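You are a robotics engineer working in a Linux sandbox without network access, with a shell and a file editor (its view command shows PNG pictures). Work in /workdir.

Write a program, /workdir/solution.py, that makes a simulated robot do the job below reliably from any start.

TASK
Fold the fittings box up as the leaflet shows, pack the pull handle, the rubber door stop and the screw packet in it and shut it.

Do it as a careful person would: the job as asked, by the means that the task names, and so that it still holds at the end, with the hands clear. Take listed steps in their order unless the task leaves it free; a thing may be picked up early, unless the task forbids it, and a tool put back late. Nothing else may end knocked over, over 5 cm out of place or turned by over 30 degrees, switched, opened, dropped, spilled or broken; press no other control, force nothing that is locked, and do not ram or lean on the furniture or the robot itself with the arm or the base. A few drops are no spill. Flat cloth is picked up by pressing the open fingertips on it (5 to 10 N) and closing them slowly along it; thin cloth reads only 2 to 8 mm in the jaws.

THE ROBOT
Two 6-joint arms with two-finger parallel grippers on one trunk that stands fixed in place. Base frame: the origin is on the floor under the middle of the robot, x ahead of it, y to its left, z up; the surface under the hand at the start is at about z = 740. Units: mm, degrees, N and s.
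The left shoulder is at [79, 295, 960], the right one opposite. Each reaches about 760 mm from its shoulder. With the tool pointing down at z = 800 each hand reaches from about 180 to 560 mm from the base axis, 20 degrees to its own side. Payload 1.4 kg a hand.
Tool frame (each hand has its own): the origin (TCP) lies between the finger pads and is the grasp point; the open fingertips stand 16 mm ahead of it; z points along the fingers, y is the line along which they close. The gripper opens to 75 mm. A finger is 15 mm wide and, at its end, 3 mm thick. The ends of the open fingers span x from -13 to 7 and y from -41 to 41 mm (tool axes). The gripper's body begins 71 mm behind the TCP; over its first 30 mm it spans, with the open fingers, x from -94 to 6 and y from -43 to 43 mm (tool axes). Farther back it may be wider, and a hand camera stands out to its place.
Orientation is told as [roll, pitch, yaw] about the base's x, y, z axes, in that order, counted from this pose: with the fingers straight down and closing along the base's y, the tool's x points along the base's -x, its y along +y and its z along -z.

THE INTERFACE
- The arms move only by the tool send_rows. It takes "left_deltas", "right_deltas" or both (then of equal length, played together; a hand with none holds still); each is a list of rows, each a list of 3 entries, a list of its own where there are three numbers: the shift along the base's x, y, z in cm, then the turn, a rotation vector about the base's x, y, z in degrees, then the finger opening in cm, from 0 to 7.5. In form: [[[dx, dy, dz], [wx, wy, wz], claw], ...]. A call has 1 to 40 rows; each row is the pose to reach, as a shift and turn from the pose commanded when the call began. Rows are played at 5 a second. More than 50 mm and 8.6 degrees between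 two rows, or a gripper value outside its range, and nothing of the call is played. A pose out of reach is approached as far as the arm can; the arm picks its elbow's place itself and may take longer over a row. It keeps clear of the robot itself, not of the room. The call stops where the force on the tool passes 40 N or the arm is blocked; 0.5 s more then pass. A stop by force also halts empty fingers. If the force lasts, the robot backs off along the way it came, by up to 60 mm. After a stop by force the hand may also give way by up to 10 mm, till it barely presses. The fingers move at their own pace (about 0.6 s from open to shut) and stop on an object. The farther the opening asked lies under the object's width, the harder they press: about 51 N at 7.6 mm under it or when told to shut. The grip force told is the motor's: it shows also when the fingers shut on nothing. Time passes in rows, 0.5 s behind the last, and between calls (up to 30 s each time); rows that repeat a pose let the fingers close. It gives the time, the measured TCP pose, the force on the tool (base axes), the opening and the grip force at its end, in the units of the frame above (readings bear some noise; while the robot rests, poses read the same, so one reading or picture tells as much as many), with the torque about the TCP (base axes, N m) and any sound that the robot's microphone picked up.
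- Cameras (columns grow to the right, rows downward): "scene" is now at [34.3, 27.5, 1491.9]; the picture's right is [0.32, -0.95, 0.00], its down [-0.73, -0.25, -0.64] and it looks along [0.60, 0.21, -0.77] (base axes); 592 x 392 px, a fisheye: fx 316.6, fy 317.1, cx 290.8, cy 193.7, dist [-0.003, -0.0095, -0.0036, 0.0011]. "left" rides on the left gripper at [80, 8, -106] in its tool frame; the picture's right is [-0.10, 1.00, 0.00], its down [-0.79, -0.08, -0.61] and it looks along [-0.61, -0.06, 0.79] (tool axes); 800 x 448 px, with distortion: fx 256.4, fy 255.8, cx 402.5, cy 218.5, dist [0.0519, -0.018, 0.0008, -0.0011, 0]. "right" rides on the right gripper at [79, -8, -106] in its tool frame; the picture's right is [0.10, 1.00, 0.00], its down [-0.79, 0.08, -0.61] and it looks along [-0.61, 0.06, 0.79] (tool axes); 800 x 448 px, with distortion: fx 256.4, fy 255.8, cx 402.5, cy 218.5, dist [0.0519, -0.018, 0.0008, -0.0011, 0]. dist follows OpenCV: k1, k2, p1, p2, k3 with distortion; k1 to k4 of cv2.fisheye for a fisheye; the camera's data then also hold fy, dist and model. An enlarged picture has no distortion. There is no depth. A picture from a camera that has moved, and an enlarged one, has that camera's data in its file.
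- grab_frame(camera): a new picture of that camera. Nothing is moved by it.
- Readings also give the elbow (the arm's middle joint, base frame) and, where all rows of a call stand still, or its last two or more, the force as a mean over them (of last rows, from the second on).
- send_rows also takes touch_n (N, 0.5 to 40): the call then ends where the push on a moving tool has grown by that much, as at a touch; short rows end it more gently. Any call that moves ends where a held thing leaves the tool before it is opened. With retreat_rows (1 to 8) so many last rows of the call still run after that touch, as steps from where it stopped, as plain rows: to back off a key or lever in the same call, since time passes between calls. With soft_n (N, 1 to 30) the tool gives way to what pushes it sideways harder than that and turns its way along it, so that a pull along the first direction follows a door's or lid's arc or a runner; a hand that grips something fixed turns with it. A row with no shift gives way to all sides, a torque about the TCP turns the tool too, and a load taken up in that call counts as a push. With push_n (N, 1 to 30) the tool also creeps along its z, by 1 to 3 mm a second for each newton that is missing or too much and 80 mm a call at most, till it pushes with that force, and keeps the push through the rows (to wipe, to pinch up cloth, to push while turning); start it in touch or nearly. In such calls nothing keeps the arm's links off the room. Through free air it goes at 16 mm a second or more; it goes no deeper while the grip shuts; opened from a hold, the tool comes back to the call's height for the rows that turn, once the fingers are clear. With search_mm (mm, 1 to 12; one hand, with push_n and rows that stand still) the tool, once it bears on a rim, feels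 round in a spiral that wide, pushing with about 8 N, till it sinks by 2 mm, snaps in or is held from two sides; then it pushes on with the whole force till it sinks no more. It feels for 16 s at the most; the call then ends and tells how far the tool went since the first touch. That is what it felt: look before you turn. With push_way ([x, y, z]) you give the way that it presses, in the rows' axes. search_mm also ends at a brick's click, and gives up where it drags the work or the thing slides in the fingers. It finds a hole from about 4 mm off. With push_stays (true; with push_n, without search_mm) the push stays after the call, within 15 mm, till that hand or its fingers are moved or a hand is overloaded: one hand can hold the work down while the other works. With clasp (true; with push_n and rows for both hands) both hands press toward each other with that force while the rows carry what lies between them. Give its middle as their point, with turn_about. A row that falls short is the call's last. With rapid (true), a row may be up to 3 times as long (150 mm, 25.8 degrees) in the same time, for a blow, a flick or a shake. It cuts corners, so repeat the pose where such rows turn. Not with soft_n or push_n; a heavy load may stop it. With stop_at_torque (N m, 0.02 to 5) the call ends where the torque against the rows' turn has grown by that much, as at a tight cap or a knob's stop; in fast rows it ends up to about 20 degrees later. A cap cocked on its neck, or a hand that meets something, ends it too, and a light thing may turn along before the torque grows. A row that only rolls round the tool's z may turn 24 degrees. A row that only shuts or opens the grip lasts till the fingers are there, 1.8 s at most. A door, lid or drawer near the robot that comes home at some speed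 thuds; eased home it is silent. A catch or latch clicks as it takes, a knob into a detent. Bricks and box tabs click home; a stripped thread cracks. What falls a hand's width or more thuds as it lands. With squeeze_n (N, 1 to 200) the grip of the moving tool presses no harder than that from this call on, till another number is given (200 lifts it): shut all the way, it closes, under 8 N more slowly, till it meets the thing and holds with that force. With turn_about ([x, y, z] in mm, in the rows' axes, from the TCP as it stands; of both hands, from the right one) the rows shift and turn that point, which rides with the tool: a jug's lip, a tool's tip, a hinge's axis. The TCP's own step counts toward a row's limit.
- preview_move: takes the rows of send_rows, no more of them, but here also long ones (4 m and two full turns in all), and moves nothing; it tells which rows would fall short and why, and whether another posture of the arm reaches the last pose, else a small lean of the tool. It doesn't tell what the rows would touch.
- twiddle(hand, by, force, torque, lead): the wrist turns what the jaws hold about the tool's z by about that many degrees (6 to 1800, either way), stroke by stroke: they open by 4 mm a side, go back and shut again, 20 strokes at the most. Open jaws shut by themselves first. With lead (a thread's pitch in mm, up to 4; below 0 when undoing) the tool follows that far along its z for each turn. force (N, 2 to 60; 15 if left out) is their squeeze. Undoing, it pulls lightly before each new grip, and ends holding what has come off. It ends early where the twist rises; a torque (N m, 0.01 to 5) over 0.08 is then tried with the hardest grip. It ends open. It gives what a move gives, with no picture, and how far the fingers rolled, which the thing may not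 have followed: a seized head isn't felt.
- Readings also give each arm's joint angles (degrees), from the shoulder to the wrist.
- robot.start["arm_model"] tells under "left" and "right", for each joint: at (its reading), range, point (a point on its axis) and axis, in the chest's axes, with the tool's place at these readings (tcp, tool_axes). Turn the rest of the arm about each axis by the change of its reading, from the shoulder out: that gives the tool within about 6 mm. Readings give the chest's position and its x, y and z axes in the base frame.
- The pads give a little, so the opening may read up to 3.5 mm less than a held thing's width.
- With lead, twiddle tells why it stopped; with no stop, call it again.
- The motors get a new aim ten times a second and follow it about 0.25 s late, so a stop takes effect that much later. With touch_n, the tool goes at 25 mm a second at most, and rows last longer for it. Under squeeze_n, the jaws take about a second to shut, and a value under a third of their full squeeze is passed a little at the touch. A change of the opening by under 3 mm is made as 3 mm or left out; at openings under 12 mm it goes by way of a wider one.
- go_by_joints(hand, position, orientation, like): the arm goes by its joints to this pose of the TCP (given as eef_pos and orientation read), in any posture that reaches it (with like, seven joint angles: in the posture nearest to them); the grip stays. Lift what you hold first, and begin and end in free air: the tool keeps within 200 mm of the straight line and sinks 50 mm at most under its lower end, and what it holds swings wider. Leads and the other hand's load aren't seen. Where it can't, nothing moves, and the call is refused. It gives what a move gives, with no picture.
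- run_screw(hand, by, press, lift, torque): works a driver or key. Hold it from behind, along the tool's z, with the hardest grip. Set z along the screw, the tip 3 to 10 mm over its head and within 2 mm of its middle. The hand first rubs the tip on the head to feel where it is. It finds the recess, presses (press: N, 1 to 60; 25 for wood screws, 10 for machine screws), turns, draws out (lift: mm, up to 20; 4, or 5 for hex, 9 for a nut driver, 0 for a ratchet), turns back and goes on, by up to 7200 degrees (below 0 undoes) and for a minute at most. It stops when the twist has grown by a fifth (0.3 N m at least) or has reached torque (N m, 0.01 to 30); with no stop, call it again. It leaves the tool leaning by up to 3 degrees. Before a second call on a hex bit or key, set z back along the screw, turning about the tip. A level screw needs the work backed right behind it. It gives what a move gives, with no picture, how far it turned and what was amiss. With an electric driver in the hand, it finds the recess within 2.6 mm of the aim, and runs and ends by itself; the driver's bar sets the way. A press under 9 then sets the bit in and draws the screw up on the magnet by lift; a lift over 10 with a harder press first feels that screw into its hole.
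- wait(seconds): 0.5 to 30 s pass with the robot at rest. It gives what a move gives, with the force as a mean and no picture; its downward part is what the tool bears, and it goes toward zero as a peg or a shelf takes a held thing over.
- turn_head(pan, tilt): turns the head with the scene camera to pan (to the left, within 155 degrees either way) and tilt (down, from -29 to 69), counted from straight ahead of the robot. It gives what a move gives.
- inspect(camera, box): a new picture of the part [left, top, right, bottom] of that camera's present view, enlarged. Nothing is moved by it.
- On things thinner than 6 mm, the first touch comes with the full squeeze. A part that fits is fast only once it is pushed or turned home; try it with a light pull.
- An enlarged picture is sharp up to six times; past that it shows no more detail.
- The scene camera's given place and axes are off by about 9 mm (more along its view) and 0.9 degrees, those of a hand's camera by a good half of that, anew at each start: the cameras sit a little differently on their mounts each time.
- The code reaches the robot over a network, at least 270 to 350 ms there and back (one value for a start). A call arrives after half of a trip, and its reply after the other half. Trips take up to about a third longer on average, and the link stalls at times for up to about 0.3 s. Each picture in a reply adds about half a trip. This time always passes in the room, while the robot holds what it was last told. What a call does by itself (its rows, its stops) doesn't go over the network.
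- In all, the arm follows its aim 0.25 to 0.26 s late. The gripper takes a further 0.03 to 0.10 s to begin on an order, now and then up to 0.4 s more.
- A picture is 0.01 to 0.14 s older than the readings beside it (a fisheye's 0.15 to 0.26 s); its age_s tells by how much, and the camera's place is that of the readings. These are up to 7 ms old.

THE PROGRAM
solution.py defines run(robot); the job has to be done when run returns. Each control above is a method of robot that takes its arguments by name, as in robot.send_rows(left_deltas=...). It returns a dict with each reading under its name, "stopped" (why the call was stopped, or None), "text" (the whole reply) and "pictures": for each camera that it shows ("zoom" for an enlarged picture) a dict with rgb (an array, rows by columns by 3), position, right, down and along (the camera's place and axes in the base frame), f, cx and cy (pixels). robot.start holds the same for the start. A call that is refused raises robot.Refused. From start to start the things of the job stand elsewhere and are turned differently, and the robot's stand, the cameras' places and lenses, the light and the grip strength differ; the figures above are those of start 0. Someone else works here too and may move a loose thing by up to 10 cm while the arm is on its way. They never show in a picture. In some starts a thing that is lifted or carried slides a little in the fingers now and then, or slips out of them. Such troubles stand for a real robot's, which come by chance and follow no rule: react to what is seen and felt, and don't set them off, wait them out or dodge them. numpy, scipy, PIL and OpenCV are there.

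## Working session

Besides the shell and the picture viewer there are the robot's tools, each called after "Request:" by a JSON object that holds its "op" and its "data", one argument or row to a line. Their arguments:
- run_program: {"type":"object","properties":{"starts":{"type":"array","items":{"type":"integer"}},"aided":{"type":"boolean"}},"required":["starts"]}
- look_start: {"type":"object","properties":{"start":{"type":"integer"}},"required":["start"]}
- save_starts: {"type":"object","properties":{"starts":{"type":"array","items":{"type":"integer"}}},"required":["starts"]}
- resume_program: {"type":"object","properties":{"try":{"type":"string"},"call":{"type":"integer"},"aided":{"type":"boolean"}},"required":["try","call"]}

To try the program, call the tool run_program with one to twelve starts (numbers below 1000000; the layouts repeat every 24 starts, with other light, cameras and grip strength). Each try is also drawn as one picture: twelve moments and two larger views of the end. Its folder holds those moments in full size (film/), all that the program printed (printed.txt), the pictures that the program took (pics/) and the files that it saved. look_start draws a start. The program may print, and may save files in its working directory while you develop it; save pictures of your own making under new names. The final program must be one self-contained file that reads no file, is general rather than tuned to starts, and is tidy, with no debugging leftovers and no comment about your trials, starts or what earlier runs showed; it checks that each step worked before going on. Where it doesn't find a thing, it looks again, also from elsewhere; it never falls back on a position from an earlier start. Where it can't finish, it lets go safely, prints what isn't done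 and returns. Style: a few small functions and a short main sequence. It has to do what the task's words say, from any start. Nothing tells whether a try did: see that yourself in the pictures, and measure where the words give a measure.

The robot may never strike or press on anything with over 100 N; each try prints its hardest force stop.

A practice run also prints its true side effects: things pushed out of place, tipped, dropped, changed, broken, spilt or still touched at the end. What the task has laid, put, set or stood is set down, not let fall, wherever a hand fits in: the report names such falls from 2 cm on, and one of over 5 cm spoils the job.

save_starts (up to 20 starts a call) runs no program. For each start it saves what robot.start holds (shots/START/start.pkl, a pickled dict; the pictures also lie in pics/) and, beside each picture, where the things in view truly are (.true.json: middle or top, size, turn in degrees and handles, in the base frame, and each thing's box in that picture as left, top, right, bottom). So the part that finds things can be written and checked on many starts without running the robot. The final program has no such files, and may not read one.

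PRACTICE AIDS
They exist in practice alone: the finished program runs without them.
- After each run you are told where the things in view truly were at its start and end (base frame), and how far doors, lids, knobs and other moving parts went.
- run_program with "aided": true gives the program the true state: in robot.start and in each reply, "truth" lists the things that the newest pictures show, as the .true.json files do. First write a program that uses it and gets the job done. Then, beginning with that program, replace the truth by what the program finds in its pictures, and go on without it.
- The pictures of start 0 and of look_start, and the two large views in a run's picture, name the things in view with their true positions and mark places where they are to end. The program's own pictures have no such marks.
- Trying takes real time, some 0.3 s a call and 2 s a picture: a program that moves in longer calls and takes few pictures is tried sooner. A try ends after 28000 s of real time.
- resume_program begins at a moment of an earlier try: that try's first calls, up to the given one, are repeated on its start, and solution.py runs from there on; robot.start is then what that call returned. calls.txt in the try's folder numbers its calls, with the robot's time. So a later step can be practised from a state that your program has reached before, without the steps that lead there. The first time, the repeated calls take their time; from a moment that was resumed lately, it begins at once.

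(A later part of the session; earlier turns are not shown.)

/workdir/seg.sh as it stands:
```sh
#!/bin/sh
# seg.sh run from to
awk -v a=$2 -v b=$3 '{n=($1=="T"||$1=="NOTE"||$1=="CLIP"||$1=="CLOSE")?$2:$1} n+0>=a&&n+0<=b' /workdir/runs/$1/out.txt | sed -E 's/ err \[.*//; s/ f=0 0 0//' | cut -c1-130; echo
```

```bash
cd /workdir && cat src/f_fold.py
```

```text
# ---------------------------------------------------------------- folding

def hold(rig, hand, at, lean, press=22, edge=0):
    """Brings the box to its work place and pins it to the table there with shut fingers."""
    place_box(rig, edge)
    if hand not in rig.pinning():
        at = np.array([*at, CARD])
        rig.move({hand: [key(at + 80 * Z, 180, (0, lean), 0, 0), key(at + 10 * Z)]})
        rig.move({hand: [key(at), key(force=-press * Z)]}, 12)
        look(rig)


def outer_pad(head, way, gap):
    return np.sign(attitude(head, (0, 0))[:, 1] @ way) * gap / 2


def rolled(head, lean, way, angle):
    """The heading and lean of a hand that has turned with a panel by this angle."""
    return head_and_lean(turn(np.cross(way, Z) * angle) @ attitude(head, lean))


def start_fold(rig, hand, edge, way, depth, head, lean, roll=47):
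    """Catches a flat panel's edge with one finger, pins the card behind its crease with the other and rolls it up."""
    at, gap, press = np.array([*edge, CARD]) - (depth + 7) * way, depth + 15, -23 * Z - 4 * way
    pad = -outer_pad(head, way, gap)
    rolling = [key(at + 4 * way, *rolled(head, lean, way, angle), depth - 12 if angle > 25 else 0, pad * depth / gap,
                   press + (Z + 0.4 * way) * angle / 5) for angle in (0, 12, 24, 33, roll)]
    for tilt in (-2, -1, -3, -2, 0):
        rig.move({hand: [key(at + 70 * Z, *rolled(head, lean, way, tilt), gap, pad), key(at + 10 * Z)]})
        rig.move({hand: [key(at), key(force=press), key(gap=0, force=press)]}, 10, hold=3, squeeze_n=19)
        rig.move({hand: rolling[:3]}, 28, hold=2)
        caught = rig.gap(hand) > depth - 16
        if caught:
            rig.move({hand: rolling[3:]}, 28, hold=1)
        rig.move({hand: [key(at + 4 * way + 3 * Z), key(gap=gap, pad=pad), key(at + 45 * Z, head, lean)]})
        if caught:
            return
    raise Failed("a panel's edge could not be lifted")


def press_over(rig, hand, name, spot, goal, peak):
    """Presses a standing panel on over in short steps, each from where it has got to and as hard as it needs."""
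    _, crease, way, _ = PANELS[name]
    for _ in range(12):
        lever = rig.where(hand) - (*crease, CARD / 2)
        angle = 93 - np.degrees(np.arctan2(lever @ way, lever[2]))
        force = np.clip(np.linalg.norm(rig.last[hand][FORCE]) + (goal - angle) / 12, 2, 14)
        if goal == peak and angle > peak - 4:
            return
        goal = min(angle + 18, peak)
        at, frame = on_panel(name, spot, {name: goal})
        rig.move({hand: [key(at, force=force * frame[:, 2])]}, 14)
        peek(rig, hand)


def bend(rig, hand, name, edge, poses, force, head, lean, wedge=2):
    """Takes a panel's raised edge with the inside of the outer finger and carries it through these folds."""
    way, path = PANELS[name][2], []
    for share, angles in zip(np.linspace(0, 1, len(poses)), poses):
        at, frame = on_panel(name, [*edge, 0], angles)
        low = max(0, 1 - 2.5 * share)
        pose, finger = rolled(head, lean, way, -wedge * low), turn(np.cross(Z, way) * wedge * low) @ Z
        at = at - 2 * frame @ way - 10 * (finger if frame[:, 2] @ finger > 0 else frame @ way)
        push = min(2 * share, 0.25 + 0.75 * share) * Z - 0.45 * low * way
        path.append(key([*at[:2], max(at[2], 2)], *pose, force=force * frame @ push))
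    at, rising = path[0][AT] + (11 + wedge / 5) * way, [angles[name] for angles in poses if angles[name] < 104]
    rig.move({hand: [key(at + 70 * Z, path[0][HEAD], path[0][LEAN], 70, outer_pad(head, way, 70)), key(at)]})
    rig.move({hand: path[:len(rising)]}, 14, hold=1)
    if len(rising) < len(path):
        press_over(rig, hand, name, (*edge, 0) - 12 * way, rising[-1], poses[-1][name])
    else:
        rig.insist(hand, unit(path[-1][FORCE]), 2 * force)
    peek(rig, hand)
    back = [key(waypoint[AT] + 2 * Z) for waypoint in path[-2:len(path) * 2 // 5 - 1:-1]]
    rig.move({hand: back + [key(back[-1][AT] + 10 * way), key(back[-1][AT] + 10 * way + 55 * Z)]}, 14)


def sweep(name, first, last, count=10):
    return [{name: angle} for angle in np.linspace(first, last, count)]


def any_fold(name):
    return sweep(name, -60, 140, 101) if name.endswith(" ear") else sweep(name, 0, 130, 66)


def between(names, *stages):
    steps = [np.linspace(a, b, 4)[:3] for a, b in zip(stages, stages[1:])] + [stages[-1:]]
    return [dict(zip(names, angles)) for angles in np.concatenate(steps)]


def fold_panel(rig, hand, name, edge, head, lean, peak, force, least, curled=False):
    """Folds a flat panel so far over that it stays at the least angle or more when it has sprung back."""
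    _, crease, way, _ = PANELS[name]
    for more in (0, 5, 10):
        if rig.angle(name) >= least:
            return
        try:
            if rig.angle(name) < 32 and not curled:
                start_fold(rig, hand, edge, way, np.subtract(edge, crease) @ way[:2], head, lean)
            bend(rig, hand, name, edge, sweep(name, 10, peak + more, 11), force, head, lean)
        finally:
            make_way(rig, hand)
            look(rig, any_fold(name))
    if rig.angle(name) < least:
        raise Failed(f"the {name} does not stay up")


def fold_sides(rig):
    front, back = rig.hands()
    for name, u, lean in (("far side", 150.5, 20), ("near side", -150.5, 5)):
        hold(rig, back, (-15, 55), -38, edge=u)
        fold_panel(rig, front, name, (u, -50), 270, (0, lean), peak=147, force=7, least=70)


def swing_ear(rig, hand, name, lever):
    """Swings a standing ear in with the outer finger, tip first and rising, so that it does not dig in."""
    parent, crease, way, _ = PANELS[name]
    (u, v), path = np.sign(crease), []
    for angle in np.linspace(min(rig.angle(name) - 28, -38), 112, 8):
        at, frame = on_panel(name, np.array([u * (112 + max(0, angle) / 25), crease[1], -5]) + lever * way,
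                             {parent: 74 if angle > 0 else 90, name: angle})
        lean = np.interp(angle, (-40, 0), (0, 14)) * frame[0, 2], -36 * v
        path.append(key(at, 180 - 90 * v, lean, force=0.7 * frame[:, 2]))
    at, head = path[0][AT], path[0][HEAD]
    rig.move({hand: [key(at + 75 * Z, head, path[0][LEAN], 72, outer_pad(head, u * X, 72)), key(at)]})
    rig.move({hand: path}, 16, hold=1)
    peek(rig, hand)
    rig.move({hand: [key(path[4][AT]), key(path[3][AT] + 12 * way + 10 * Z), key(path[3][AT] + 12 * way + 65 * Z)]}, 25)


def pinch_ear(rig, hand, name, width):
    """Straddles a side wall, which doubles its ear back, and squeezes the two together."""
    u, v = np.sign(PANELS[name][1])
    away, over = np.array([u * 110, v * 128, 24]), np.array([u * 99, v * 52, 24])
    rig.move({hand: [key(away + 55 * Z, 180 - 90 * v, (0, -25 * v), 60, 0), key(away)]})
    rig.move({hand: [key(over)]}, 16)
    rig.move({hand: [key(over - u * (width / 2 - 4) * X, gap=width)]}, hold=3, squeeze_n=200)
    peek(rig, hand)
    rig.move({hand: [key(over, gap=50), key(over + 28 * v * Y), key(over + 28 * v * Y + 55 * Z)]}, 25)


def fold_ears(rig, hand, end, width, least):
    for name in (f"near {end} ear", f"far {end} ear"):
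        look(rig, any_fold(PANELS[name][0]), any_fold(name))
        for lever, share in ((43, 1), (37, 0.8), (46, 0.6)):
            if rig.angle(name) >= least:
                break
            if rig.angle(name) < 55:
                swing_ear(rig, hand, name, lever)
            pinch_ear(rig, hand, name, width * share)
            make_way(rig, hand)
            rig.belief.set_folds({name: 90})
            look(rig, any_fold(PANELS[name][0]), any_fold(name))
        if rig.angle(name) < least:
            raise Failed(f"the {name} does not stay in")


def fold_back_ears(rig):
    front, back = rig.hands()
    hold(rig, front, (-15, -28), 30, 14)
    fold_ears(rig, back, "back", width=12, least=85)


def fold_front_ears(rig):
    """These ears are left to spring out a little, so that they lie against the front wall when it comes up."""
    front, back = rig.hands()
    hold(rig, back, (-15, 55), -38, 14)
    fold_ears(rig, front, "front", width=31, least=64)


FRONT = ("front", "top", "inner")
LOCKED = {"front": 90, "top": 80, "inner": 100, "near side": 90, "far side": 90, "near front ear": 90, "far front ear": 90}
UNLOCKED = [dict(zip(FRONT, (wall, min(0.7 * curl, 42), max(0.3 * curl, curl - 42))))
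            for wall in range(0, 80, 4) for curl in range(0, 140, 10)]


def raise_front(rig, hand):
    """Lifts the three front panels as one and bends them up against the ears."""
    start_fold(rig, hand, (-25, -178), -Y, 50, 180, (0, 0), 38)
    bend(rig, hand, "inner", (-20, -178), between(FRONT, (0, 5, 5), (45, 10, 15), (84, 14, 18)), 1.5, 180, (10, 0), 35)
    make_way(rig, hand)
    look(rig, UNLOCKED)
    if rig.angle("front") < 25:
        raise Failed("the front wall does not stay up")


def along_top(wall, top, depth=58, gap=None):
    """Fingers that reach so far down over the inner wall and the wall's top, at these folds."""
    at, _ = on_panel("top", [-18, depth - 181, CARD / 2], {"front": wall, "top": top})
    return key(at, *rolled(180, (10, 0), Y, 90 - wall - top), gap, 0)


def crease_top(rig, hand):
    """Takes the inner wall and the narrow wall top together and bends them over, so that they will clear the ears."""
    wall, top = rig.angle("front"), rig.angle("top") + rig.angle("inner")
    rig.move({hand: [along_top(wall, top, -20, 44)]})
    rig.move({hand: [along_top(wall, top)]}, 20)
    rig.grasp(hand, 20)
    peek(rig, hand)
    rig.move({hand: [along_top(*folds) for folds in np.linspace((wall, top), (35, 96), 5)]}, 30, hold=1)
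    peek(rig, hand)
    rig.move({hand: [along_top(47, 48)]}, 30)
    rig.move({hand: [key(gap=36), along_top(47, 48, -20)]}, 25)
    make_way(rig, hand)
    look(rig, UNLOCKED)


def on_inner(*stages):
    """The inner finger on the inner wall, through stages of three folds and a push along v and z."""
    return [key(on_panel("inner", [-10, -166, 0], stage)[0], 180, (0, 0), 66, 33, (0, stage["v"], stage["z"]))
            for stage in between(FRONT + ("v", "z"), *stages)]


def roll_over(rig, hand):
    """Presses the inner wall down over the ears; easing off in between lets them slide back to the front wall."""
    wall, *curl = (rig.angle(name) for name in FRONT)
    level, down = (68, 82, 50, -2, -8), (84, 80, 58, -2, -9)
    eased = 84, 58, max(29, curl[1]), 0.5, -2.5
    path = on_inner((wall - 15, *curl, 0, 0), (min(76, 150 - sum(curl)), *curl, 1, -1), level)
    rig.move({hand: [key(path[0][AT] + 40 * Z, 180, (0, 0), 66, 33), path[0]]})
    rig.move({hand: path}, 14)
    peek(rig, hand)
    for _ in range(7):
        rig.move({hand: on_inner(level, eased)}, 8, hold=2)
        peek(rig, hand)
        rig.move({hand: on_inner(eased, down)}, 14)
        peek(rig, hand)
        if rig.where(hand)[2] < 38:
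            rig.move({hand: on_inner(down, (88, 84, 74, -5, -4))}, 14)
            peek(rig, hand)
            return True
    return False


def close_wall(rig, hand):
    """Squeezes the inner wall against the front wall; rolling the fingers lifts its tabs over the floor."""
    rig.move({hand: [key(gap=0, pad=18, force=(0, -4, -2))]}, 8, hold=2, squeeze_n=200)
    peek(rig, hand)
    for roll in (14, 18, 22, 22):
        lifting = [key((-10, -72, 19), lean=(0, roll), pad=0)] if rig.gap(hand) > 14 else []
        rig.move({hand: lifting + [key((-10, -73, 17), lean=(0, 0), pad=0)]}, 12, hold=3)
        peek(rig, hand)
        if rig.gap(hand) < 14:
            break
    return 5 < rig.gap(hand) < 14


def lock_tabs(rig, hand):
    """Rolls the fingers, which drives the tabs into their slots, and lets go while still bearing down."""
    u, v, _ = rig.where(hand)
    rig.move({hand: [key((u, v + 2, 21), lean=(0, -14), force=(0, -3, -8))]}, 12, hold=3, squeeze_n=24)
    peek(rig, hand)
    rig.move({hand: [key(gap=22, force=-8 * Z)]}, 12, hold=2)
    peek(rig, hand)


def tuck_front(rig, hand):
    if roll_over(rig, hand):
        if close_wall(rig, hand):
            lock_tabs(rig, hand)
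        rig.move({hand: [key(), key(gap=36, lean=(0, 0))]}, 12)
    make_way(rig, hand)
    look(rig, [LOCKED] + [{**{name: rig.angle(name) for name in LOCKED}, **folds} for folds in UNLOCKED])
    if rig.angle("front") < 90:
        raise Failed("the front wall's tabs are not in their slots")


def bear_on_front(rig, hand, force):
    """Presses the front wall's top down with both fingers."""
    rig.move({hand: [key((0, -60, 115), 92, (0, 48), 60, 0), key((0, -60, 63))]})
    rig.move({hand: [key((0, -60, 52)), key(force=-force * Z)]}, 12, hold=2)


def fold_front(rig):
    front, back = rig.hands()
    hold(rig, back, (-15, 55), -45)
    if rig.angle("front") < 25:
        raise_front(rig, front)
    if sum(rig.angle(name) for name in FRONT) < 78:
        crease_top(rig, front)
    if rig.angle("front") < 90:
        tuck_front(rig, front)
    for force in (27, 34):
        bear_on_front(rig, front, force)
        peek(rig, front)
        if rig.clicked:
            return
    raise Failed("the front wall's tabs did not click home")


def lift_lid(rig, hand):
    """Curls the flap's edge, takes it and draws the lid and the back wall up by it, so that a finger fits under them."""
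    if rig.angle("flap") < 32:
        start_fold(rig, hand, (-15, 310), Y, 41.5, 180, (0, 0))
        rig.belief.set_folds({"flap": 22})
    path = [key(on_panel("flap", [-30, 292, 1.5], {"back": a, "lid": -max(0, a - 40) / 2, "flap": 50})[0],
                *rolled(180, (10, 0), Y, min(a, 20 + a / 2) - 40), force=a / 25 * turn(a * X) @ Y)
            for a in np.linspace(0, 64, 9)]
    rig.move({hand: [key(path[0][AT] + (0, 30, 40), path[0][HEAD], path[0][LEAN], 56, 0), key(path[0][AT] + 14 * Y)]})
    peek(rig, hand)
    rig.move({hand: path[:1]}, 14)
    rig.grasp(hand, 20)
    peek(rig, hand)
    rig.move({hand: path}, 30, hold=1)
    peek(rig, hand)
    rig.move({hand: path[:2:-1]}, 30)
    rig.move({hand: [key(gap=40)]}, hold=1)
    rig.move({hand: [key(path[3][AT] + (0, 40, 15)), key(path[3][AT] + (0, 90, 30))]})


def lid_slope(rig):
    _, v, z = on_panel("lid", [0, 268.5, 0], rig.belief.angles())[0]
    return np.degrees(np.arctan2(z, v - 76.5))


def on_lid(back, lid, reach, push):
    """A fingertip on the lid's outside at these folds, so far from its crease."""
    at, frame = on_panel("lid", [-10, 125.6 + reach, -3], {"back": back, "lid": lid})
    return key(at, 180, (0, -52), 0, 0, push * frame[:, 2])


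def raise_back(rig):
    """Reaches under the lid and pushes on it near its crease, which brings the back wall up."""
    front, back = rig.hands()
    hold(rig, front, (-15, 30), 36, 16)
    if lid_slope(rig) < 10:
        lift_lid(rig, back)
        look(rig, OPEN)
    if lid_slope(rig) < 10:
        raise Failed("the lid does not stay off the table")
    rig.move({back: [key((-70, 345, 110), 180, (0, -25), 0, 0), key((-75, 305, 16), lean=(0, -52))]})
    rig.move({back: [key((-10, 238, 14)), key((-10, 212, 62)), on_lid(42, 14, 100, 0), on_lid(52, 22, 90, 0),
                     on_lid(55, 22, 35, 0)]}, 22)
    peek(rig, back)
    rig.move({back: [on_lid(70, 20, 30, 2), on_lid(92, 20, 30, 3)]}, 18, hold=1)
    peek(rig, back)
    rig.move({back: [key((-10, 120, 60)), key((-10, 200, 40)), key((-40, 310, 50), lean=(0, -20))]}, 25)
    make_way(rig, back)
    look(rig, OPEN)
    if lid_slope(rig) < 28:
        raise Failed("the back wall does not stay up")


def hold_on_back(rig, hand, edge=0):
    """Rocks the box onto its back wall, whose fold stays as it is, and pins the lid to the table."""
    place_box(rig, edge)
    if hand not in rig.pinning():
        rock(rig, hand, "back", 141, 22)
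        look(rig, sweep("base", 10, 56, 24))


def fold_wings_and_flap(rig):
    """The flap is only half folded: its spring against the front wall is what keeps the lid shut."""
    front, back = rig.hands()
    for name, u in (("far wing", 138), ("near wing", -138)):
        hold_on_back(rig, front, u)
        fold_panel(rig, back, name, (u, 229), 90, (0, -20), peak=168, force=8, least=84)
    fold_panel(rig, back, "flap", (-15, 310), 180, (0, -10), peak=101, force=3, least=48, curled=True)
    make_way(rig, front)
    look(rig, OPEN)
    if lid_slope(rig) < 33:
        raise_back(rig)
```

```bash
cd /workdir && cat src/g_shut.py src/x_main.py src/y_dev.py src/z_run.py
```

```text
# ---------------------------------------------------------------- shutting

TUCKED = [{"back": back, "lid": slope - back, "flap": 268 - slope} for back in (80, 85, 90) for slope in range(160, 185, 2)]


def astride(lid, reach, tilt, along=0, down=0):
    """One finger on the lid, so far from its crease; the other lies beyond the lid's end, by tilt degrees lower."""
    at, frame = on_panel("lid", [-10, 125.6 + reach, -1], {"back": 90, "lid": lid})
    return key(at, 180, (0, lid + tilt - 90), 74, 37, frame @ (0, -along, down))


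def prop(push):
    """The shut fingers against the back wall."""
    return key((-10, 80, 38), 180, (0, -60), 0, 0, (0, -push, -push / 5))


def against_prop(rig, *stages):
    front, back = rig.hands()
    rig.move({front: [astride(*stage) for stage in stages], back: [prop(stage[3] + 1) for stage in stages]}, 10, hold=1)
    peek(rig, front)


def bring_lid_over(rig):
    """Swings the lid over the box while the other hand bears on the front wall.

    A lid that is creased already is pushed near its crease, lest its wings come down on the back ears."""
    front, back = rig.hands()
    bear_on_front(rig, front, 12)
    look(rig)
    wall, lid = rig.angle("back"), rig.angle("lid")
    reach = np.interp(lid, (20, 40), (112, 25))
    stages = between(("back", "lid", "reach", "push"), (wall - 15, lid, reach, 0), (88, max(lid, 8), max(reach, 50), 1),
                     (90, max(lid, 44), 95, 1.5), (90, 58, 85, 2))
    rig.move({back: [key((-60, 345, 150), 180, (0, -25), 0, 0), key((-65, 300, 65), lean=(0, -52))]})
    rig.move({back: [on_lid(**stage) for stage in stages] + [key(force=-2 * Z)]}, 18)
    peek(rig, front)
    if rig.where(back)[2] > 120:
        rig.move({back: [on_lid(**stage) for stage in stages[2::-1]] + [key((-65, 300, 65))]}, 25)
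        raise Failed("the lid does not come over the box")
    rig.move({front: [key((0, -60, 60)), key((-30, -105, 70), lean=(0, 40))]}, 25)


def take_lid(rig):
    """The front hand goes astride the lid's end, and the other props the back wall."""
    front, back = rig.hands()
    rig.move({front: [key((-30, -145, 130), 180, (0, 20), 74, 0), astride(48, 135, 62)]}, 25)
    rig.move({front: [astride(54, 122, 52), astride(60, 122, 45, down=1.2)]}, 12)
    rig.move({back: [on_lid(90, 45, 80, 0), key((-10, 105, 70)), key((-10, 100, 38), lean=(0, -60))]}, 25)
    rig.move({back: [prop(0.5)]}, 12)
    peek(rig, front)


def tuck_flap(rig, further):
    """Bends the flap in till it lies along the finger, and lowers it behind the front wall; tells if it went in.

    A flap that lands on the wall's top is lifted off it and pushed harder."""
    front, _ = rig.hands()
    against_prop(rig, (60, 118, 20, 0, 1.2), (59, 103 + further, 10, 0.5, 1.5), (59, 92 + further, 21 + further, 1.5, 1.7))
    against_prop(rig, (59, 75, 26 + further, 5, 2))
    for bent in ((61, 66, 26 + further, 8, 1), (64, 66, 32, 7.5, -3), (62, 62, 37, 11, -5), (62, 60, 40, 13, -6)):
        against_prop(rig, bent)
        against_prop(rig, (77, 66, 20, bent[3], 2.5))
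        if rig.where(front)[2] < 71:
            break
    against_prop(rig, (78, 72, 19, 0, 2), (79, 82, 15, 0, 2))
    against_prop(rig, (88, 84, -10, 0, 6))
    return rig.where(front)[2] < 54


def lid_is_down(rig, ajar):
    """Looks at the lid; its slope is judged once the picture is lined up on the near wall's top edge."""
    shot, evidence = look(rig, TUCKED + ajar), rig.belief.evidence
    shot = max((dict(shot, position=shot["position"] + shift * X) for shift in range(-8, 9)),
               key=lambda view: evidence(view, {"near side": 90}))
    rig.belief.set_folds(max(TUCKED + ajar, key=lambda angles: evidence(shot, angles)))
    return rig.angle("back") + rig.angle("lid") >= 174


def shut(rig):
    front, back = rig.hands()
    ajar = [{**folds, "flap": min(55, rig.angle("flap"))} for folds in OPEN if folds["back"] < 67]
    if lid_slope(rig) < 130:
        bring_lid_over(rig)
    take_lid(rig)
    tucked = any(tuck_flap(rig, further) for further in (0, 5))
    if tucked:
        against_prop(rig, (91, 84, -14, 0, 10))
        rig.move({back: [prop(5)]}, 8, hold=1)
        peek(rig, front)
    rig.move({back: [key((-10, 100, 40))]}, 12)
    for hand in (back, front):
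        make_way(rig, hand)
    rig.robot.wait(seconds=5)
    if not (lid_is_down(rig, ajar) and tucked):
        raise Failed("the lid is not shut")
# ---------------------------------------------------------------- the job

STEPS = [clear_table, fold_sides, fold_back_ears, fold_front_ears, fold_front, raise_back, fold_wings_and_flap,
         pack, shut]


def let_go(rig):
    for hand in SIDE:
        if rig.where(hand)[2] < 80:
            make_way(rig, hand)


def attempt(rig, step, tries=4):
    """Does a step; when it fails, looks at the box, draws it back to its place and does what is left of the step."""
    for done in range(tries):
        try:
            if done and step in STEPS[1:]:
                hands_aside(rig)
                look(rig)
                place_box(rig)
            return step(rig)
        except Failed:
            if done == tries - 1:
                raise
        finally:
            let_go(rig)


def run(robot):
    rig = Rig(robot)
    try:
        for step in [calibrate] + STEPS:
            attempt(rig, step)
    except (Failed, robot.Refused) as trouble:
        print(f"Not done from '{step.__name__}' on: {trouble}")
    hands_aside(rig)
# ---- development hooks
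import sys, os, pickle, time, builtins, json
np.set_printoptions(suppress=True, precision=1, linewidth=220)
_out = None
def print(*a):
    global _out
    _out = _out or open('out.txt', 'w'); _out.write(' '.join(map(str, a)) + '\n'); _out.flush()
def startno(): return int(os.getcwd().split('start')[-1].split('_')[0])
class Tap:
    def __init__(s, robot, n=0): s._r = robot; s.n = n; s.start = robot.start; s.Refused = robot.Refused; s.T = {}; s.fresh = {}; s.fresh_sd = 0
    def __getattr__(s, name):
        def call(**kw):
            r = getattr(s._r, name)(**kw); s.n += 1
            if name in ('grab_frame', 'inspect') and r.get('truth'):
                s.fresh = {t['name']: t for t in r['truth']}; s.T.update(s.fresh)
            for t in r.get('truth') or []:
                if t['name'].endswith('screwdriver'):
                    now = np.array([*t['centre'], t.get('yaw', 0), t.get('tilt', 0)], float)
                    if abs(now - s.fresh_sd).max() > .5: print('DRIVER', s.n, name, now.round().astype(int).tolist()); s.fresh_sd = now
            if name in ('send_rows', 'go_by_joints'):
                extra = [l for l in r['text'].split('\n') if not l.startswith(('t:', 'left_', 'right_', 'chest', 'head', 'truth', 'stops so far')) and 'joints allow' not in l]
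                if extra or r['stopped']: print('NOTE', s.n, [e[:260] for e in extra])
            return r
        return call
def true_name(n, mirror):
    n = n.replace('far', 'right' if mirror > 0 else 'left').replace('near', 'left' if mirror > 0 else 'right').replace('wing', 'lid wing')
    return 'fittings box ' + {'front': 'front wall', 'top': 'wall top', 'inner': 'inner wall', 'back': 'back wall', 'flap': 'lid flap'}.get(n, n)
def short(n): return ''.join(w[0] for w in n.split()) if ' ' in n else n
def true_place(T, mirror):
    b = T['fittings box']; yaw = (b['yaw'] + 90) % 180 - 90
    return np.array([*b['centre'][:2], yaw])
def true_angles(T, mirror): return {n: T[true_name(n, mirror)]['now'] for n in CREASES if true_name(n, mirror) in T}
_allowed = allowed; _warn = [0]
def allowed(hand, q):
    c = _allowed(hand, q); s = RIG and RIG[0]
    if s and sys._getframe(1).f_code.co_name == 'move' and abs(c - q).max() > .5 and _warn[0] != s.robot.n: _warn[0] = s.robot.n; print('CLIP', s.robot.n + 1, hand, q)
    return c
_S = np.array([[0, 0, 7, 3, 4], [0, -12, -5, -43, 19], [0, -96, 15, -72, 10], [0, -88, -54, -89, 14], [0, -11, 13, -81, 16], [0, -18, -19, -89, 8], [0, -38, -3, -127, 6], [0, 85, -2, -117, 9], [0, 32, 4, -119, 2], [1, 2, -8, -25, 39], [1, 30, -3, -4, 28], [1, -65, -11, 1, 29], [2, -2, 7, 0, 65], [2, -1, 2, -60, 33], [2, 0, 0, -130, 35]], float)
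_S = np.r_[_S, _S[[1, 2, 3, 4, 5]] * [1, 1, -1, 1, 1]]
def arm_balls(h, q, g):
    S = np.r_[_S, [[0, x, s * (g / 2 + y), z, r] for s in (1, -1) for x, y, z, r in ((3, 2, 12, 4), (0, 8, -15, 9), (-8, 15, -52, 16), (-50, 10, -55, 12))]]
    p, a, R = chain(h, q); f = S[:, 0].astype(int)
    Rs = np.array([R, turn(q[0] * Z) @ turn(sum(q[1:4]) * Y), turn(q[0] * Z) @ turn(sum(q[1:3]) * Y)])
    return p[[-1, 4, 3]][f] + np.einsum('kij,kj->ki', Rs[f], S[:, 1:4] * [1, SIDE[h], 1]), S[:, 4]
_motor_aim = Rig.motor_aim; NOW = {}; LEAST = [(999,)]
def motor_aim(s, hand, row):
    q, press = _motor_aim(s, hand, row)
    if sys._getframe(1).f_code.co_name == 'move':
        NOW[hand] = arm_balls(hand, q + s.belief.joint_error(hand, q, s.ways[hand]), max(row[GAP], min(s.gap(hand), 40)))
        (A, a), (C, c) = NOW['left'], NOW['right']; D = np.linalg.norm(A[:, None] - C, axis=2) - a[:, None] - c
        LEAST[0] = min(LEAST[0], (round(D.min()), *map(int, np.unravel_index(D.argmin(), D.shape))))
    return q, press
Rig.motor_aim = motor_aim
_move = Rig.move
def move(s, ways, *a, **kw):
    for h in SIDE: q = read_joints(s.reply, h); NOW[h] = arm_balls(h, q + s.belief.joint_error(h, q, s.ways[h]), s.gap(h))
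    LEAST[0] = (999,); r = _move(s, ways, *a, **kw)
    if LEAST[0][0] < 22: print('CLOSE', s.robot.n, *LEAST[0], sys._getframe(1).f_code.co_name)
    for h in ways:
        k = s.last[h]; F = np.array(s.reply[h + '_force']) @ s.belief.frame()[1]
        pickle.dump((s.robot.n, h, s.aim[h], s.command[h], read_joints(s.reply, h), s.ways[h], k, r), open('moves.pkl', 'ab'))
        if VERBOSE[0]: print(f"{s.robot.n} {h[0]} at={k[AT].round()} o={k[3:6].round()+0} d={(s.where(h) - k[AT]).round()+0} f={k[FORCE].round()+0} F={0-F.round()} g={s.gap(h):.0f}".replace('. ', ' ').replace('.]', ']').replace('  ', ' ').replace('  ', ' ').replace('[ ', '').replace('[', '').replace(']', ''))
    return r
Rig.move = move; VERBOSE = [1]
_shoot = Rig.shoot
def shoot(s, name, *a, **kw):
    shot = _shoot(s, name, *a, **kw); os.makedirs('shots', exist_ok=True)
    pickle.dump({**{k: v for k, v in shot.items() if k not in ('brown', 'rgb', 'slope', 'fluting')}, 'png': cv2.imencode('.png', shot['rgb'])[1], 'T': s.robot.fresh, 'n': s.robot.n, 'x': s.belief.x.copy(), 'mirror': s.belief.mirror, 'args': a}, open(f'shots/{s.robot.n:03d}.pkl', 'wb'))
    return shot
Rig.shoot = shoot
TOLD = {}
def tell(rig, tag=''):
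    T = rig.robot.fresh; m = rig.belief.mirror
    N = {short(n): a for n, a in true_angles(T, m).items()}
    if 'fittings box' in T: N.update(zip(('x', 'y', 'yaw', 'tilt'), [*true_place(T, m), T['fittings box']['tilt']]))
    N = {n: a for n, a in N.items() if abs(a - TOLD.get(n, 0)) > 1.6}; TOLD.update(N)
    print('   T', rig.robot.n, ' '.join(f'{n}={a:.0f}' for n, a in N.items()), tag)
def peek(rig, cam):
    if PEEK[0]: rig.shoot(cam); tell(rig)
PEEK = [0]
_look = look
def look(rig, *choices):
    B = rig.belief; names = [n for c in choices for n in c[0]]
    try: shot = _look(rig, *choices)
    except Failed as e:
        print('LOOKFAIL', e)
        raise
    pickle.dump((rig.robot.n, choices), open('looks.pkl', 'ab'))
    T = rig.robot.fresh; A = true_angles(T, B.mirror)
    tag = '| saw ' + ' '.join(f'{short(n)}={rig.angle(n):.0f}' + (f'({A[n]:.0f})' if abs(A.get(n, rig.angle(n)) - rig.angle(n)) > 3 else '') for n in names) + f' fit {SHARE[-1]:.2f}'
    tell(rig, tag + (f" err {B.get('place') - true_place(T, B.mirror)}" if 'fittings box' in T else f" at {B.get('place')}"))
    if ADOPT:
        B.set_folds({n: A[n] for n in names if n in A})
        if 'front' in names and A.get('front', 0) > 84 and A.get('top', 0) + A.get('inner', 99) > 165: B.set_folds(LOCKED)
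    return shot
_update = Belief.update; SHARE = []
def update(s, *a): SHARE.append(_update(s, *a)); return SHARE[-1]
Belief.update = update
_check = Belief.check_thing; RIG = []; SCORES = []; _trust = Table.trust
def trust(s, t): r = _trust(s, t); SCORES.append(t._replace(score=t.score * r)); return r
def pose_no(t): return [w.parts is t.parts for w in WAYS_TO_LIE].index(True) % 3
def check_thing(s, *a):
    r = _check(s, *a)
    if RIG: print('   near', f'{r[0]:.2f}', r[1].round())
    return r
Table.trust = trust; Belief.check_thing = check_thing
_find = find_things; FOUND = {}
def find_things(rig, *a):
    SCORES.clear(); f = _find(rig, *a); T = rig.robot.T; o = []
    for t in f:
        n, p = t.name, t.place
        if np.linalg.norm(p[:2] - FOUND.get(n, 0)) > 4:
            o.append(f"{n[:4]}{pose_no(t) or ''} {p.round().astype(int).tolist()} {t.score:.2f}/{max(m.score for m in SCORES if m.name == n and np.linalg.norm((m.place - p)[:2]) > 70):.2f}".replace(', ', ',') + (f" e{np.linalg.norm(p[:2] - T[n]['centre'][:2]):.0f}" + f" t{T[n]['tilt']}" * (T[n]['tilt'] > 10) if n in T else ''))
        FOUND[n] = p[:2]
    if o: print('   found', rig.robot.n, *o)
    return f
_pick = pick_up
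def pick_up(rig, table, grips):
    g = _pick(rig, table, grips)
    print('PICK', rig.robot.n, grips[0].thing.name[:4], g and f'c{g.cost:.0f} p{g.pitch} g{rig.gap(g.hand):.0f}'); return g
def save(rig, tag):
    d = {k: v for k, v in rig.__dict__.items() if k not in ('robot', 'reply', 'belief')}
    pickle.dump((d, rig.belief.__dict__, rig.robot.n), open(f'ck_{tag}.pkl', 'wb')); print('CHECKPOINT', tag, rig.robot.n, f"t={rig.reply['t']:.0f}")
def restore(robot, folder, tag):
    d, b, n = pickle.load(open(f'/workdir/runs/{folder}_start{startno()}/ck_{tag}.pkl', 'rb'))
    rig = Rig(Tap(robot, n)); rig.__dict__.update(d); rig.belief = Belief([0, 0, 0], 1); new = rig.belief
    if len(b['x']) < len(new.x):
        k = np.delete(np.arange(len(new.x)), 3); new.x[k] = b['x']; new.spread[np.ix_(k, k)] = b['spread']; new.mirror, new.brink = b['mirror'], b.get('brink', 0)
    else: new.__dict__.update(b)
    return rig
class Failed(Exception):
    def __init__(s, m): super().__init__(m); print('FAILED', RIG and RIG[0].robot.n, m, np.round(SHARE[-8:], 2).tolist() if 'agree' in m else '')
def restore_at(robot, folder, n):
    import glob
    d = f'/workdir/runs/{folder}_start{startno()}'
    tag = max((pickle.load(open(f, 'rb'))[2], f.split('ck_')[1][:-4]) for f in glob.glob(d + '/ck_*.pkl') if pickle.load(open(f, 'rb'))[2] <= n)[1]
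    rig = restore(robot, folder, tag); rig.robot.n = n; f = open(d + '/moves.pkl', 'rb'); rig.later = []
    try:
        while 1:
            k, h, aim, cmd, _, ways, last, _ = pickle.load(f)
            if k <= n: rig.aim[h], rig.command[h], rig.ways[h], rig.last[h] = aim, cmd, ways, last
            else: rig.later.append((k, h, last))
    except EOFError: pass
    s = max(f for f in glob.glob(d + '/shots/*.pkl') if int(f[-7:-4]) <= n); rig.belief.x = pickle.load(open(s, 'rb'))['x']
    RIG[:] = [rig]; return rig
def see(rig, cam, name):
    rig.shoot(cam); t = rig.robot.fresh.get(name)
    print('  THING', rig.robot.n, t and (np.round(t['centre']).tolist(), t['yaw'], t['tilt']), [(rig.gap(h), rig.reply[h + '_gripper_force']) for h in SIDE])
def run(robot):
    steps = [calibrate] + STEPS; names = [f.__name__ for f in steps]
    if FROM is None: rig = Rig(Tap(robot))
    else: rig = restore(robot, *FROM); steps = steps[names.index(FROM[1]) + 1:]
    RIG[:] = [rig]
    for f in steps:
        VERBOSE[0] = 1; PEEK[0] = PEEKS == 'all' or f.__name__ in PEEKS.split()
        try: attempt(rig, f, TRIES)
        except Failed as e: print('GAVE UP', e); break
        if f is calibrate: print('shares', np.round(SHARE, 2).tolist(), rig.belief.get('place') - true_place(rig.robot.T, 1) if rig.robot.T else '', rig.driver)
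        save(rig, f.__name__)
        if f.__name__ == TO: return
    hands_aside(rig)
```

```bash
cd /workdir && ./seg.sh 121_start311 342 372; echo ------; ./seg.sh 121_start315 385 446
```

```text
343 r at=0 -60 63 o=92 0 48 d=-2 1 0 F=0 2 -2 g=60
344 r at=0 -60 52 o=92 0 48 d=-5 -1 -3 f=0 0 -12 F=3 0 -17 g=60
   T 345  | saw  fit 0.99
346 l at=-65 300 65 o=180 0 -52 d=0 0 -2 F=0 1 -2 g=0
347 l at=-10 7 99 o=180 0 -52 d=-2 -1 -2 f=0 0 -2 F=1 0 -5 g=0
348 r at=-30 -105 70 o=92 0 40 d=0 1 1 F=-3 0 4 g=60
349 r at=-10 -22 143 o=180 0 20 d=0 0 0 F=4 2 0 g=74
350 r at=-10 -28 114 o=180 0 15 d=-2 -6 -4 f=0 -1 -1 F=-1 -1 -2 g=74
351 l at=-10 100 38 o=180 0 -60 d=-4 0 -2 F=0 0 -2 g=0
352 l at=-10 80 38 o=180 0 -60 d=-1 -2 -1 F=3 -1 -3 g=0
353 r at=-10 -1 100 o=180 0 -10 d=0 -3 -1 f=0 0 -2 F=-5 -3 -1 g=74
353 l at=-10 80 38 o=180 0 -60 d=2 -1 2 f=0 -2 0 F=0 1 2 g=0
354 r at=-10 14 91 o=180 0 -5 d=-1 -3 -3 f=0 3 -4 F=-3 -1 -1 g=74
354 l at=-10 80 38 o=180 0 -60 d=-2 -3 1 f=0 -6 -1 F=-1 -3 -1 g=0
355 r at=-10 20 85 o=180 0 -3 d=1 5 -1 f=0 7 -5 F=0 4 -3 g=75
355 l at=-10 80 38 o=180 0 -60 d=0 -3 -1 f=0 -9 -2 F=3 -5 0 g=0
356 r at=-10 13 68 o=180 0 7 d=-2 5 -2 f=0 7 -4 F=-4 3 -2 g=75
356 l at=-10 80 38 o=180 0 -60 d=-2 -3 -1 f=0 -9 -2 F=4 -6 -2 g=0
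357 r at=-10 -4 69 o=180 0 4 d=0 3 2 f=0 0 -2 F=1 0 1 g=74
357 l at=-10 80 38 o=180 0 -60 d=-1 -1 1 f=0 -1 0 F=2 0 -1 g=0
358 r at=-10 -7 56 o=180 0 -12 d=0 11 12 f=0 0 -6 F=3 2 -10 g=74
358 l at=-10 80 38 o=180 0 -60 d=1 0 -1 f=0 -1 0 F=-2 0 1 g=0
359 r at=-10 -5 103 o=180 0 -5 d=-1 -5 -3 f=0 0 -2 F=-4 -2 -1 g=74
359 l at=-10 80 38 o=180 0 -60 d=1 -2 2 f=0 -2 0 F=2 0 1 g=0
360 r at=-10 14 91 o=180 0 0 d=0 0 -7 f=0 3 -4 F=0 3 -3 g=74
360 l at=-10 80 38 o=180 0 -60 d=0 -3 1 f=0 -6 -1 F=-2 -1 0 g=0
361 r at=-10 20 85 o=180 0 2 d=-4 5 -4 f=0 7 -5 F=1 3 -4 g=74
361 l at=-10 80 38 o=180 0 -60 d=-1 -4 1 f=0 -9 -2 F=-2 -3 0 g=0
362 r at=-10 13 68 o=180 0 7 d=-3 7 1 f=0 7 -4 F=-3 2 -2 g=75
362 l at=-10 80 38 o=180 0 -60 d=-2 -4 -1 f=0 -9 -2 F=-2 -3 0 g=0
363 r at=-10 -4 69 o=180 0 4 d=1 7 4 f=0 0 -2 F=0 -2 1 g=75
363 l at=-10 80 38 o=180 0 -60 d=-2 -2 1 f=0 -1 0 F=0 1 0 g=0
364 r at=-10 -7 56 o=180 0 -12 d=1 16 16 f=0 0 -6 F=3 3 -12 g=75
364 l at=-10 80 38 o=180 0 -60 d=-1 -1 0 f=0 -1 0 F=0 0 0 g=0
365 l at=-10 100 40 o=180 0 -60 d=-1 0 1 F=-2 1 3 g=0
366 l at=0 335 115 o=180 0 0 d=0 1 1 F=1 1 2 g=0
367 r at=0 -205 115 o=180 0 0 d=1 -1 1 F=2 1 2 g=74
   T 369 back=47 lid=42 flap=67 fw=89 x=400 y=-88 | saw back=90(47) lid=86(42) flap=92(67) fit 1.00
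370 l at=-196 551 250 o=182 0 0 d=0 2 0 F=2 3 3 g=0
370 r at=-169 -388 250 o=182 0 0 d=-2 0 1 F=2 -3 2 g=74
   T 371  | saw  fit 0.91
372 r at=0 -60 63 o=92 0 48 d=-2 1 -1 F=-1 2 -2 g=59

------
   T 385  | saw  fit 1.00
389 l at=0 -60 63 o=92 0 48 d=-3 2 0 F=0 1 -1 g=60
390 l at=0 -60 52 o=92 0 48 d=-3 0 -1 f=0 0 -12 F=1 -1 -16 g=60
   T 391  | saw  fit 0.99
392 r at=-65 300 65 o=180 0 -52 d=-1 0 -1 F=1 1 -1 g=8
393 r at=-10 7 99 o=180 0 -52 d=-2 0 -1 f=0 0 -2 F=-1 -1 -4 g=0
394 l at=-30 -105 70 o=92 0 40 d=0 0 1 F=-3 0 2 g=60
395 l at=-10 -22 143 o=180 0 20 d=1 1 -1 F=4 1 0 g=74
396 l at=-10 -28 114 o=180 0 15 d=-2 -5 -5 f=0 -1 -1 F=0 -2 -2 g=74
397 r at=-10 100 38 o=180 0 -60 d=-2 1 -1 F=0 -1 -2 g=0
398 r at=-10 80 38 o=180 0 -60 d=-1 -2 -1 F=3 -1 -2 g=0
399 l at=-10 -1 100 o=180 0 -10 d=0 -3 -2 f=0 0 -2 F=-5 -3 -1 g=74
399 r at=-10 80 38 o=180 0 -60 d=0 -2 2 f=0 -2 0 F=1 0 -1 g=0
400 l at=-10 14 91 o=180 0 -5 d=-1 -3 -4 f=0 3 -4 F=-5 0 -1 g=75
400 r at=-10 80 38 o=180 0 -60 d=-1 -2 0 f=0 -6 -1 F=-2 -2 2 g=0
401 l at=-10 20 85 o=180 0 -3 d=-1 2 -3 f=0 7 -5 F=-3 4 -3 g=75
401 r at=-10 80 38 o=180 0 -60 d=-2 -2 0 f=0 -9 -2 F=-3 -5 1 g=0
402 l at=-10 13 68 o=180 0 7 d=-2 5 -3 f=0 7 -4 F=-4 2 0 g=75
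402 r at=-10 80 38 o=180 0 -60 d=-2 -2 0 f=0 -9 -2 F=-1 -4 0 g=0
403 l at=-10 -4 69 o=180 0 4 d=2 3 1 f=0 0 -2 F=2 -1 1 g=74
403 r at=-10 80 38 o=180 0 -60 d=-2 0 1 f=0 -1 0 F=2 0 1 g=0
404 l at=-10 -7 56 o=180 0 -12 d=3 5 13 f=0 0 -6 F=2 3 -11 g=74
404 r at=-10 80 38 o=180 0 -60 d=0 -2 0 f=0 -1 0 F=-2 -1 1 g=0
405 l at=-10 -5 103 o=180 0 -5 d=-1 -1 -3 f=0 0 -2 F=-4 -4 0 g=74
405 r at=-10 80 38 o=180 0 -60 d=-3 -1 1 f=0 -2 0 F=-2 1 1 g=0
406 l at=-10 14 91 o=180 0 0 d=-1 1 -8 f=0 3 -4 F=-1 4 -3 g=74
406 r at=-10 80 38 o=180 0 -60 d=3 -5 3 f=0 -6 -1 F=1 -2 1 g=0
407 l at=-10 20 85 o=180 0 2 d=-3 6 -4 f=0 7 -5 F=0 2 -4 g=75
407 r at=-10 80 38 o=180 0 -60 d=-2 -4 1 f=0 -9 -2 F=-2 -3 1 g=0
408 l at=-10 13 68 o=180 0 7 d=-3 8 1 f=0 7 -4 F=-3 3 -2 g=75
408 r at=-10 80 38 o=180 0 -60 d=-2 -4 0 f=0 -9 -2 F=1 -4 -3 g=0
409 l at=-10 -4 69 o=180 0 4 d=1 6 2 f=0 0 -2 F=0 -2 0 g=75
409 r at=-10 80 38 o=180 0 -60 d=-2 0 -1 f=0 -1 0 F=-1 1 -1 g=0
410 l at=-10 -7 56 o=180 0 -12 d=2 16 18 f=0 0 -6 F=4 4 -12 g=75
410 r at=-10 80 38 o=180 0 -60 d=1 -1 0 f=0 -1 0 F=-1 1 0 g=0
411 r at=-10 100 40 o=180 0 -60 d=0 2 2 F=-3 1 3 g=0
412 r at=0 335 115 o=180 0 0 d=2 2 2 F=1 0 1 g=0
413 l at=0 -205 115 o=180 0 0 d=0 -1 2 F=0 0 3 g=74
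   T 415 lid=42 flap=67 nw=90 x=398 y=85 | saw back=90 lid=86(42) flap=92(67) fit 0.94
416 l at=-163 -394 250 o=183 0 0 d=0 -2 2 F=2 -3 2 g=74
416 r at=-217 544 250 o=183 0 0 d=2 2 -2 F=2 2 2 g=0
   T 417  | saw  fit 0.94
418 l at=0 -60 63 o=92 0 48 d=-2 2 -1 F=0 0 -3 g=59
419 l at=0 -60 52 o=92 0 48 d=-3 0 -1 f=0 0 -12 F=1 -2 -16 g=59
   T 420 back=47 | saw  fit 1.00
421 r at=-65 300 65 o=180 0 -52 d=1 0 0 F=0 0 -2 g=0
422 r at=-10 7 99 o=180 0 -52 d=0 4 -7 f=0 0 -2 F=-1 1 -3 g=0
423 l at=-30 -105 70 o=92 0 40 d=0 0 0 F=-3 -1 1 g=59
424 l at=-10 -22 143 o=180 0 20 d=0 0 -1 F=5 2 0 g=74
425 l at=-10 -28 114 o=180 0 15 d=-2 -6 -7 f=0 -1 -1 F=1 0 -2 g=74
426 r at=-10 100 38 o=180 0 -60 d=-1 0 2 F=0 0 -2 g=0
427 r at=-10 80 38 o=180 0 -60 d=1 -1 -1 F=5 -2 -2 g=0
428 l at=-10 -1 100 o=180 0 -10 d=0 1 -3 f=0 0 -2 F=-6 -3 0 g=74
428 r at=-10 80 38 o=180 0 -60 d=-3 -1 1 f=0 -2 0 F=-1 1 1 g=0
429 l at=-10 14 91 o=180 0 -5 d=-1 3 -5 f=0 3 -4 F=-3 -2 -1 g=74
429 r at=-10 80 38 o=180 0 -60 d=0 -2 1 f=0 -6 -1 F=1 -1 1 g=0
430 l at=-10 20 85 o=180 0 -3 d=-2 6 -2 f=0 7 -5 F=-1 2 -3 g=75
430 r at=-10 80 38 o=180 0 -60 d=1 -3 1 f=0 -9 -2 F=-1 -5 -2 g=0
431 l at=-10 13 68 o=180 0 7 d=-2 5 -1 f=0 7 -4 F=-4 2 -3 g=75
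431 r at=-10 80 38 o=180 0 -60 d=0 -4 1 f=0 -9 -2 F=-2 -3 -2 g=0
432 l at=-10 -4 69 o=180 0 4 d=1 4 1 f=0 0 -2 F=0 -2 2 g=75
432 r at=-10 80 38 o=180 0 -60 d=-4 1 -2 f=0 -1 0 F=-1 1 0 g=0
433 l at=-10 -7 56 o=180 0 -12 d=1 0 -1 f=0 0 -6 F=4 3 -6 g=74
433 r at=-10 80 38 o=180 0 -60 d=1 -1 0 f=0 -1 0 F=2 0 0 g=0
434 l at=-10 -5 103 o=180 0 -5 d=-1 -1 -3 f=0 0 -2 F=-4 -3 -1 g=74
434 r at=-10 80 38 o=180 0 -60 d=2 -1 1 f=0 -2 0 F=2 0 0 g=0
435 l at=-10 14 91 o=180 0 0 d=-1 3 -9 f=0 3 -4 F=-1 2 -3 g=74
435 r at=-10 80 38 o=180 0 -60 d=-2 -2 0 f=0 -6 -1 F=-2 -1 0 g=0
436 l at=-10 20 85 o=180 0 2 d=-3 7 -5 f=0 7 -5 F=-2 3 -4 g=75
436 r at=-10 80 38 o=180 0 -60 d=-2 -3 0 f=0 -9 -2 F=2 -4 1 g=0
437 l at=-10 13 68 o=180 0 7 d=-3 8 1 f=0 7 -4 F=-5 2 -1 g=75
437 r at=-10 80 38 o=180 0 -60 d=-2 -4 0 f=0 -9 -2 F=2 -3 1 g=0
438 l at=-10 -4 69 o=180 0 4 d=0 6 2 f=0 0 -2 F=1 -2 0 g=75
438 r at=-10 80 38 o=180 0 -60 d=2 -1 1 f=0 -1 0 F=2 0 -1 g=0
439 l at=-10 -7 56 o=180 0 -12 d=-1 3 -9 f=0 0 -6 F=5 2 -1 g=74
439 r at=-10 80 38 o=180 0 -60 d=-3 0 -1 f=0 -1 0 F=-1 1 0 g=0
440 l at=-10 -8 52 o=180 0 -13 d=1 3 -6 f=0 0 -10 F=3 3 -6 g=74
440 r at=-10 80 38 o=180 0 -60 d=1 -1 1 f=0 -1 0 F=2 0 -1 g=0
441 r at=-10 80 38 o=180 0 -60 d=-1 -3 1 f=0 -5 -1 F=-2 0 1 g=0
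442 r at=-10 100 40 o=180 0 -60 d=1 2 3 F=-3 1 3 g=0
443 r at=0 335 115 o=180 0 0 d=1 2 2 F=2 1 2 g=0
444 l at=0 -205 115 o=180 0 0 d=-2 1 -2 F=0 0 3 g=74
   T 446 lid=93 flap=87 x=401 y=92 | saw back=85 lid=87(93) flap=96(87) fit 0.97
```

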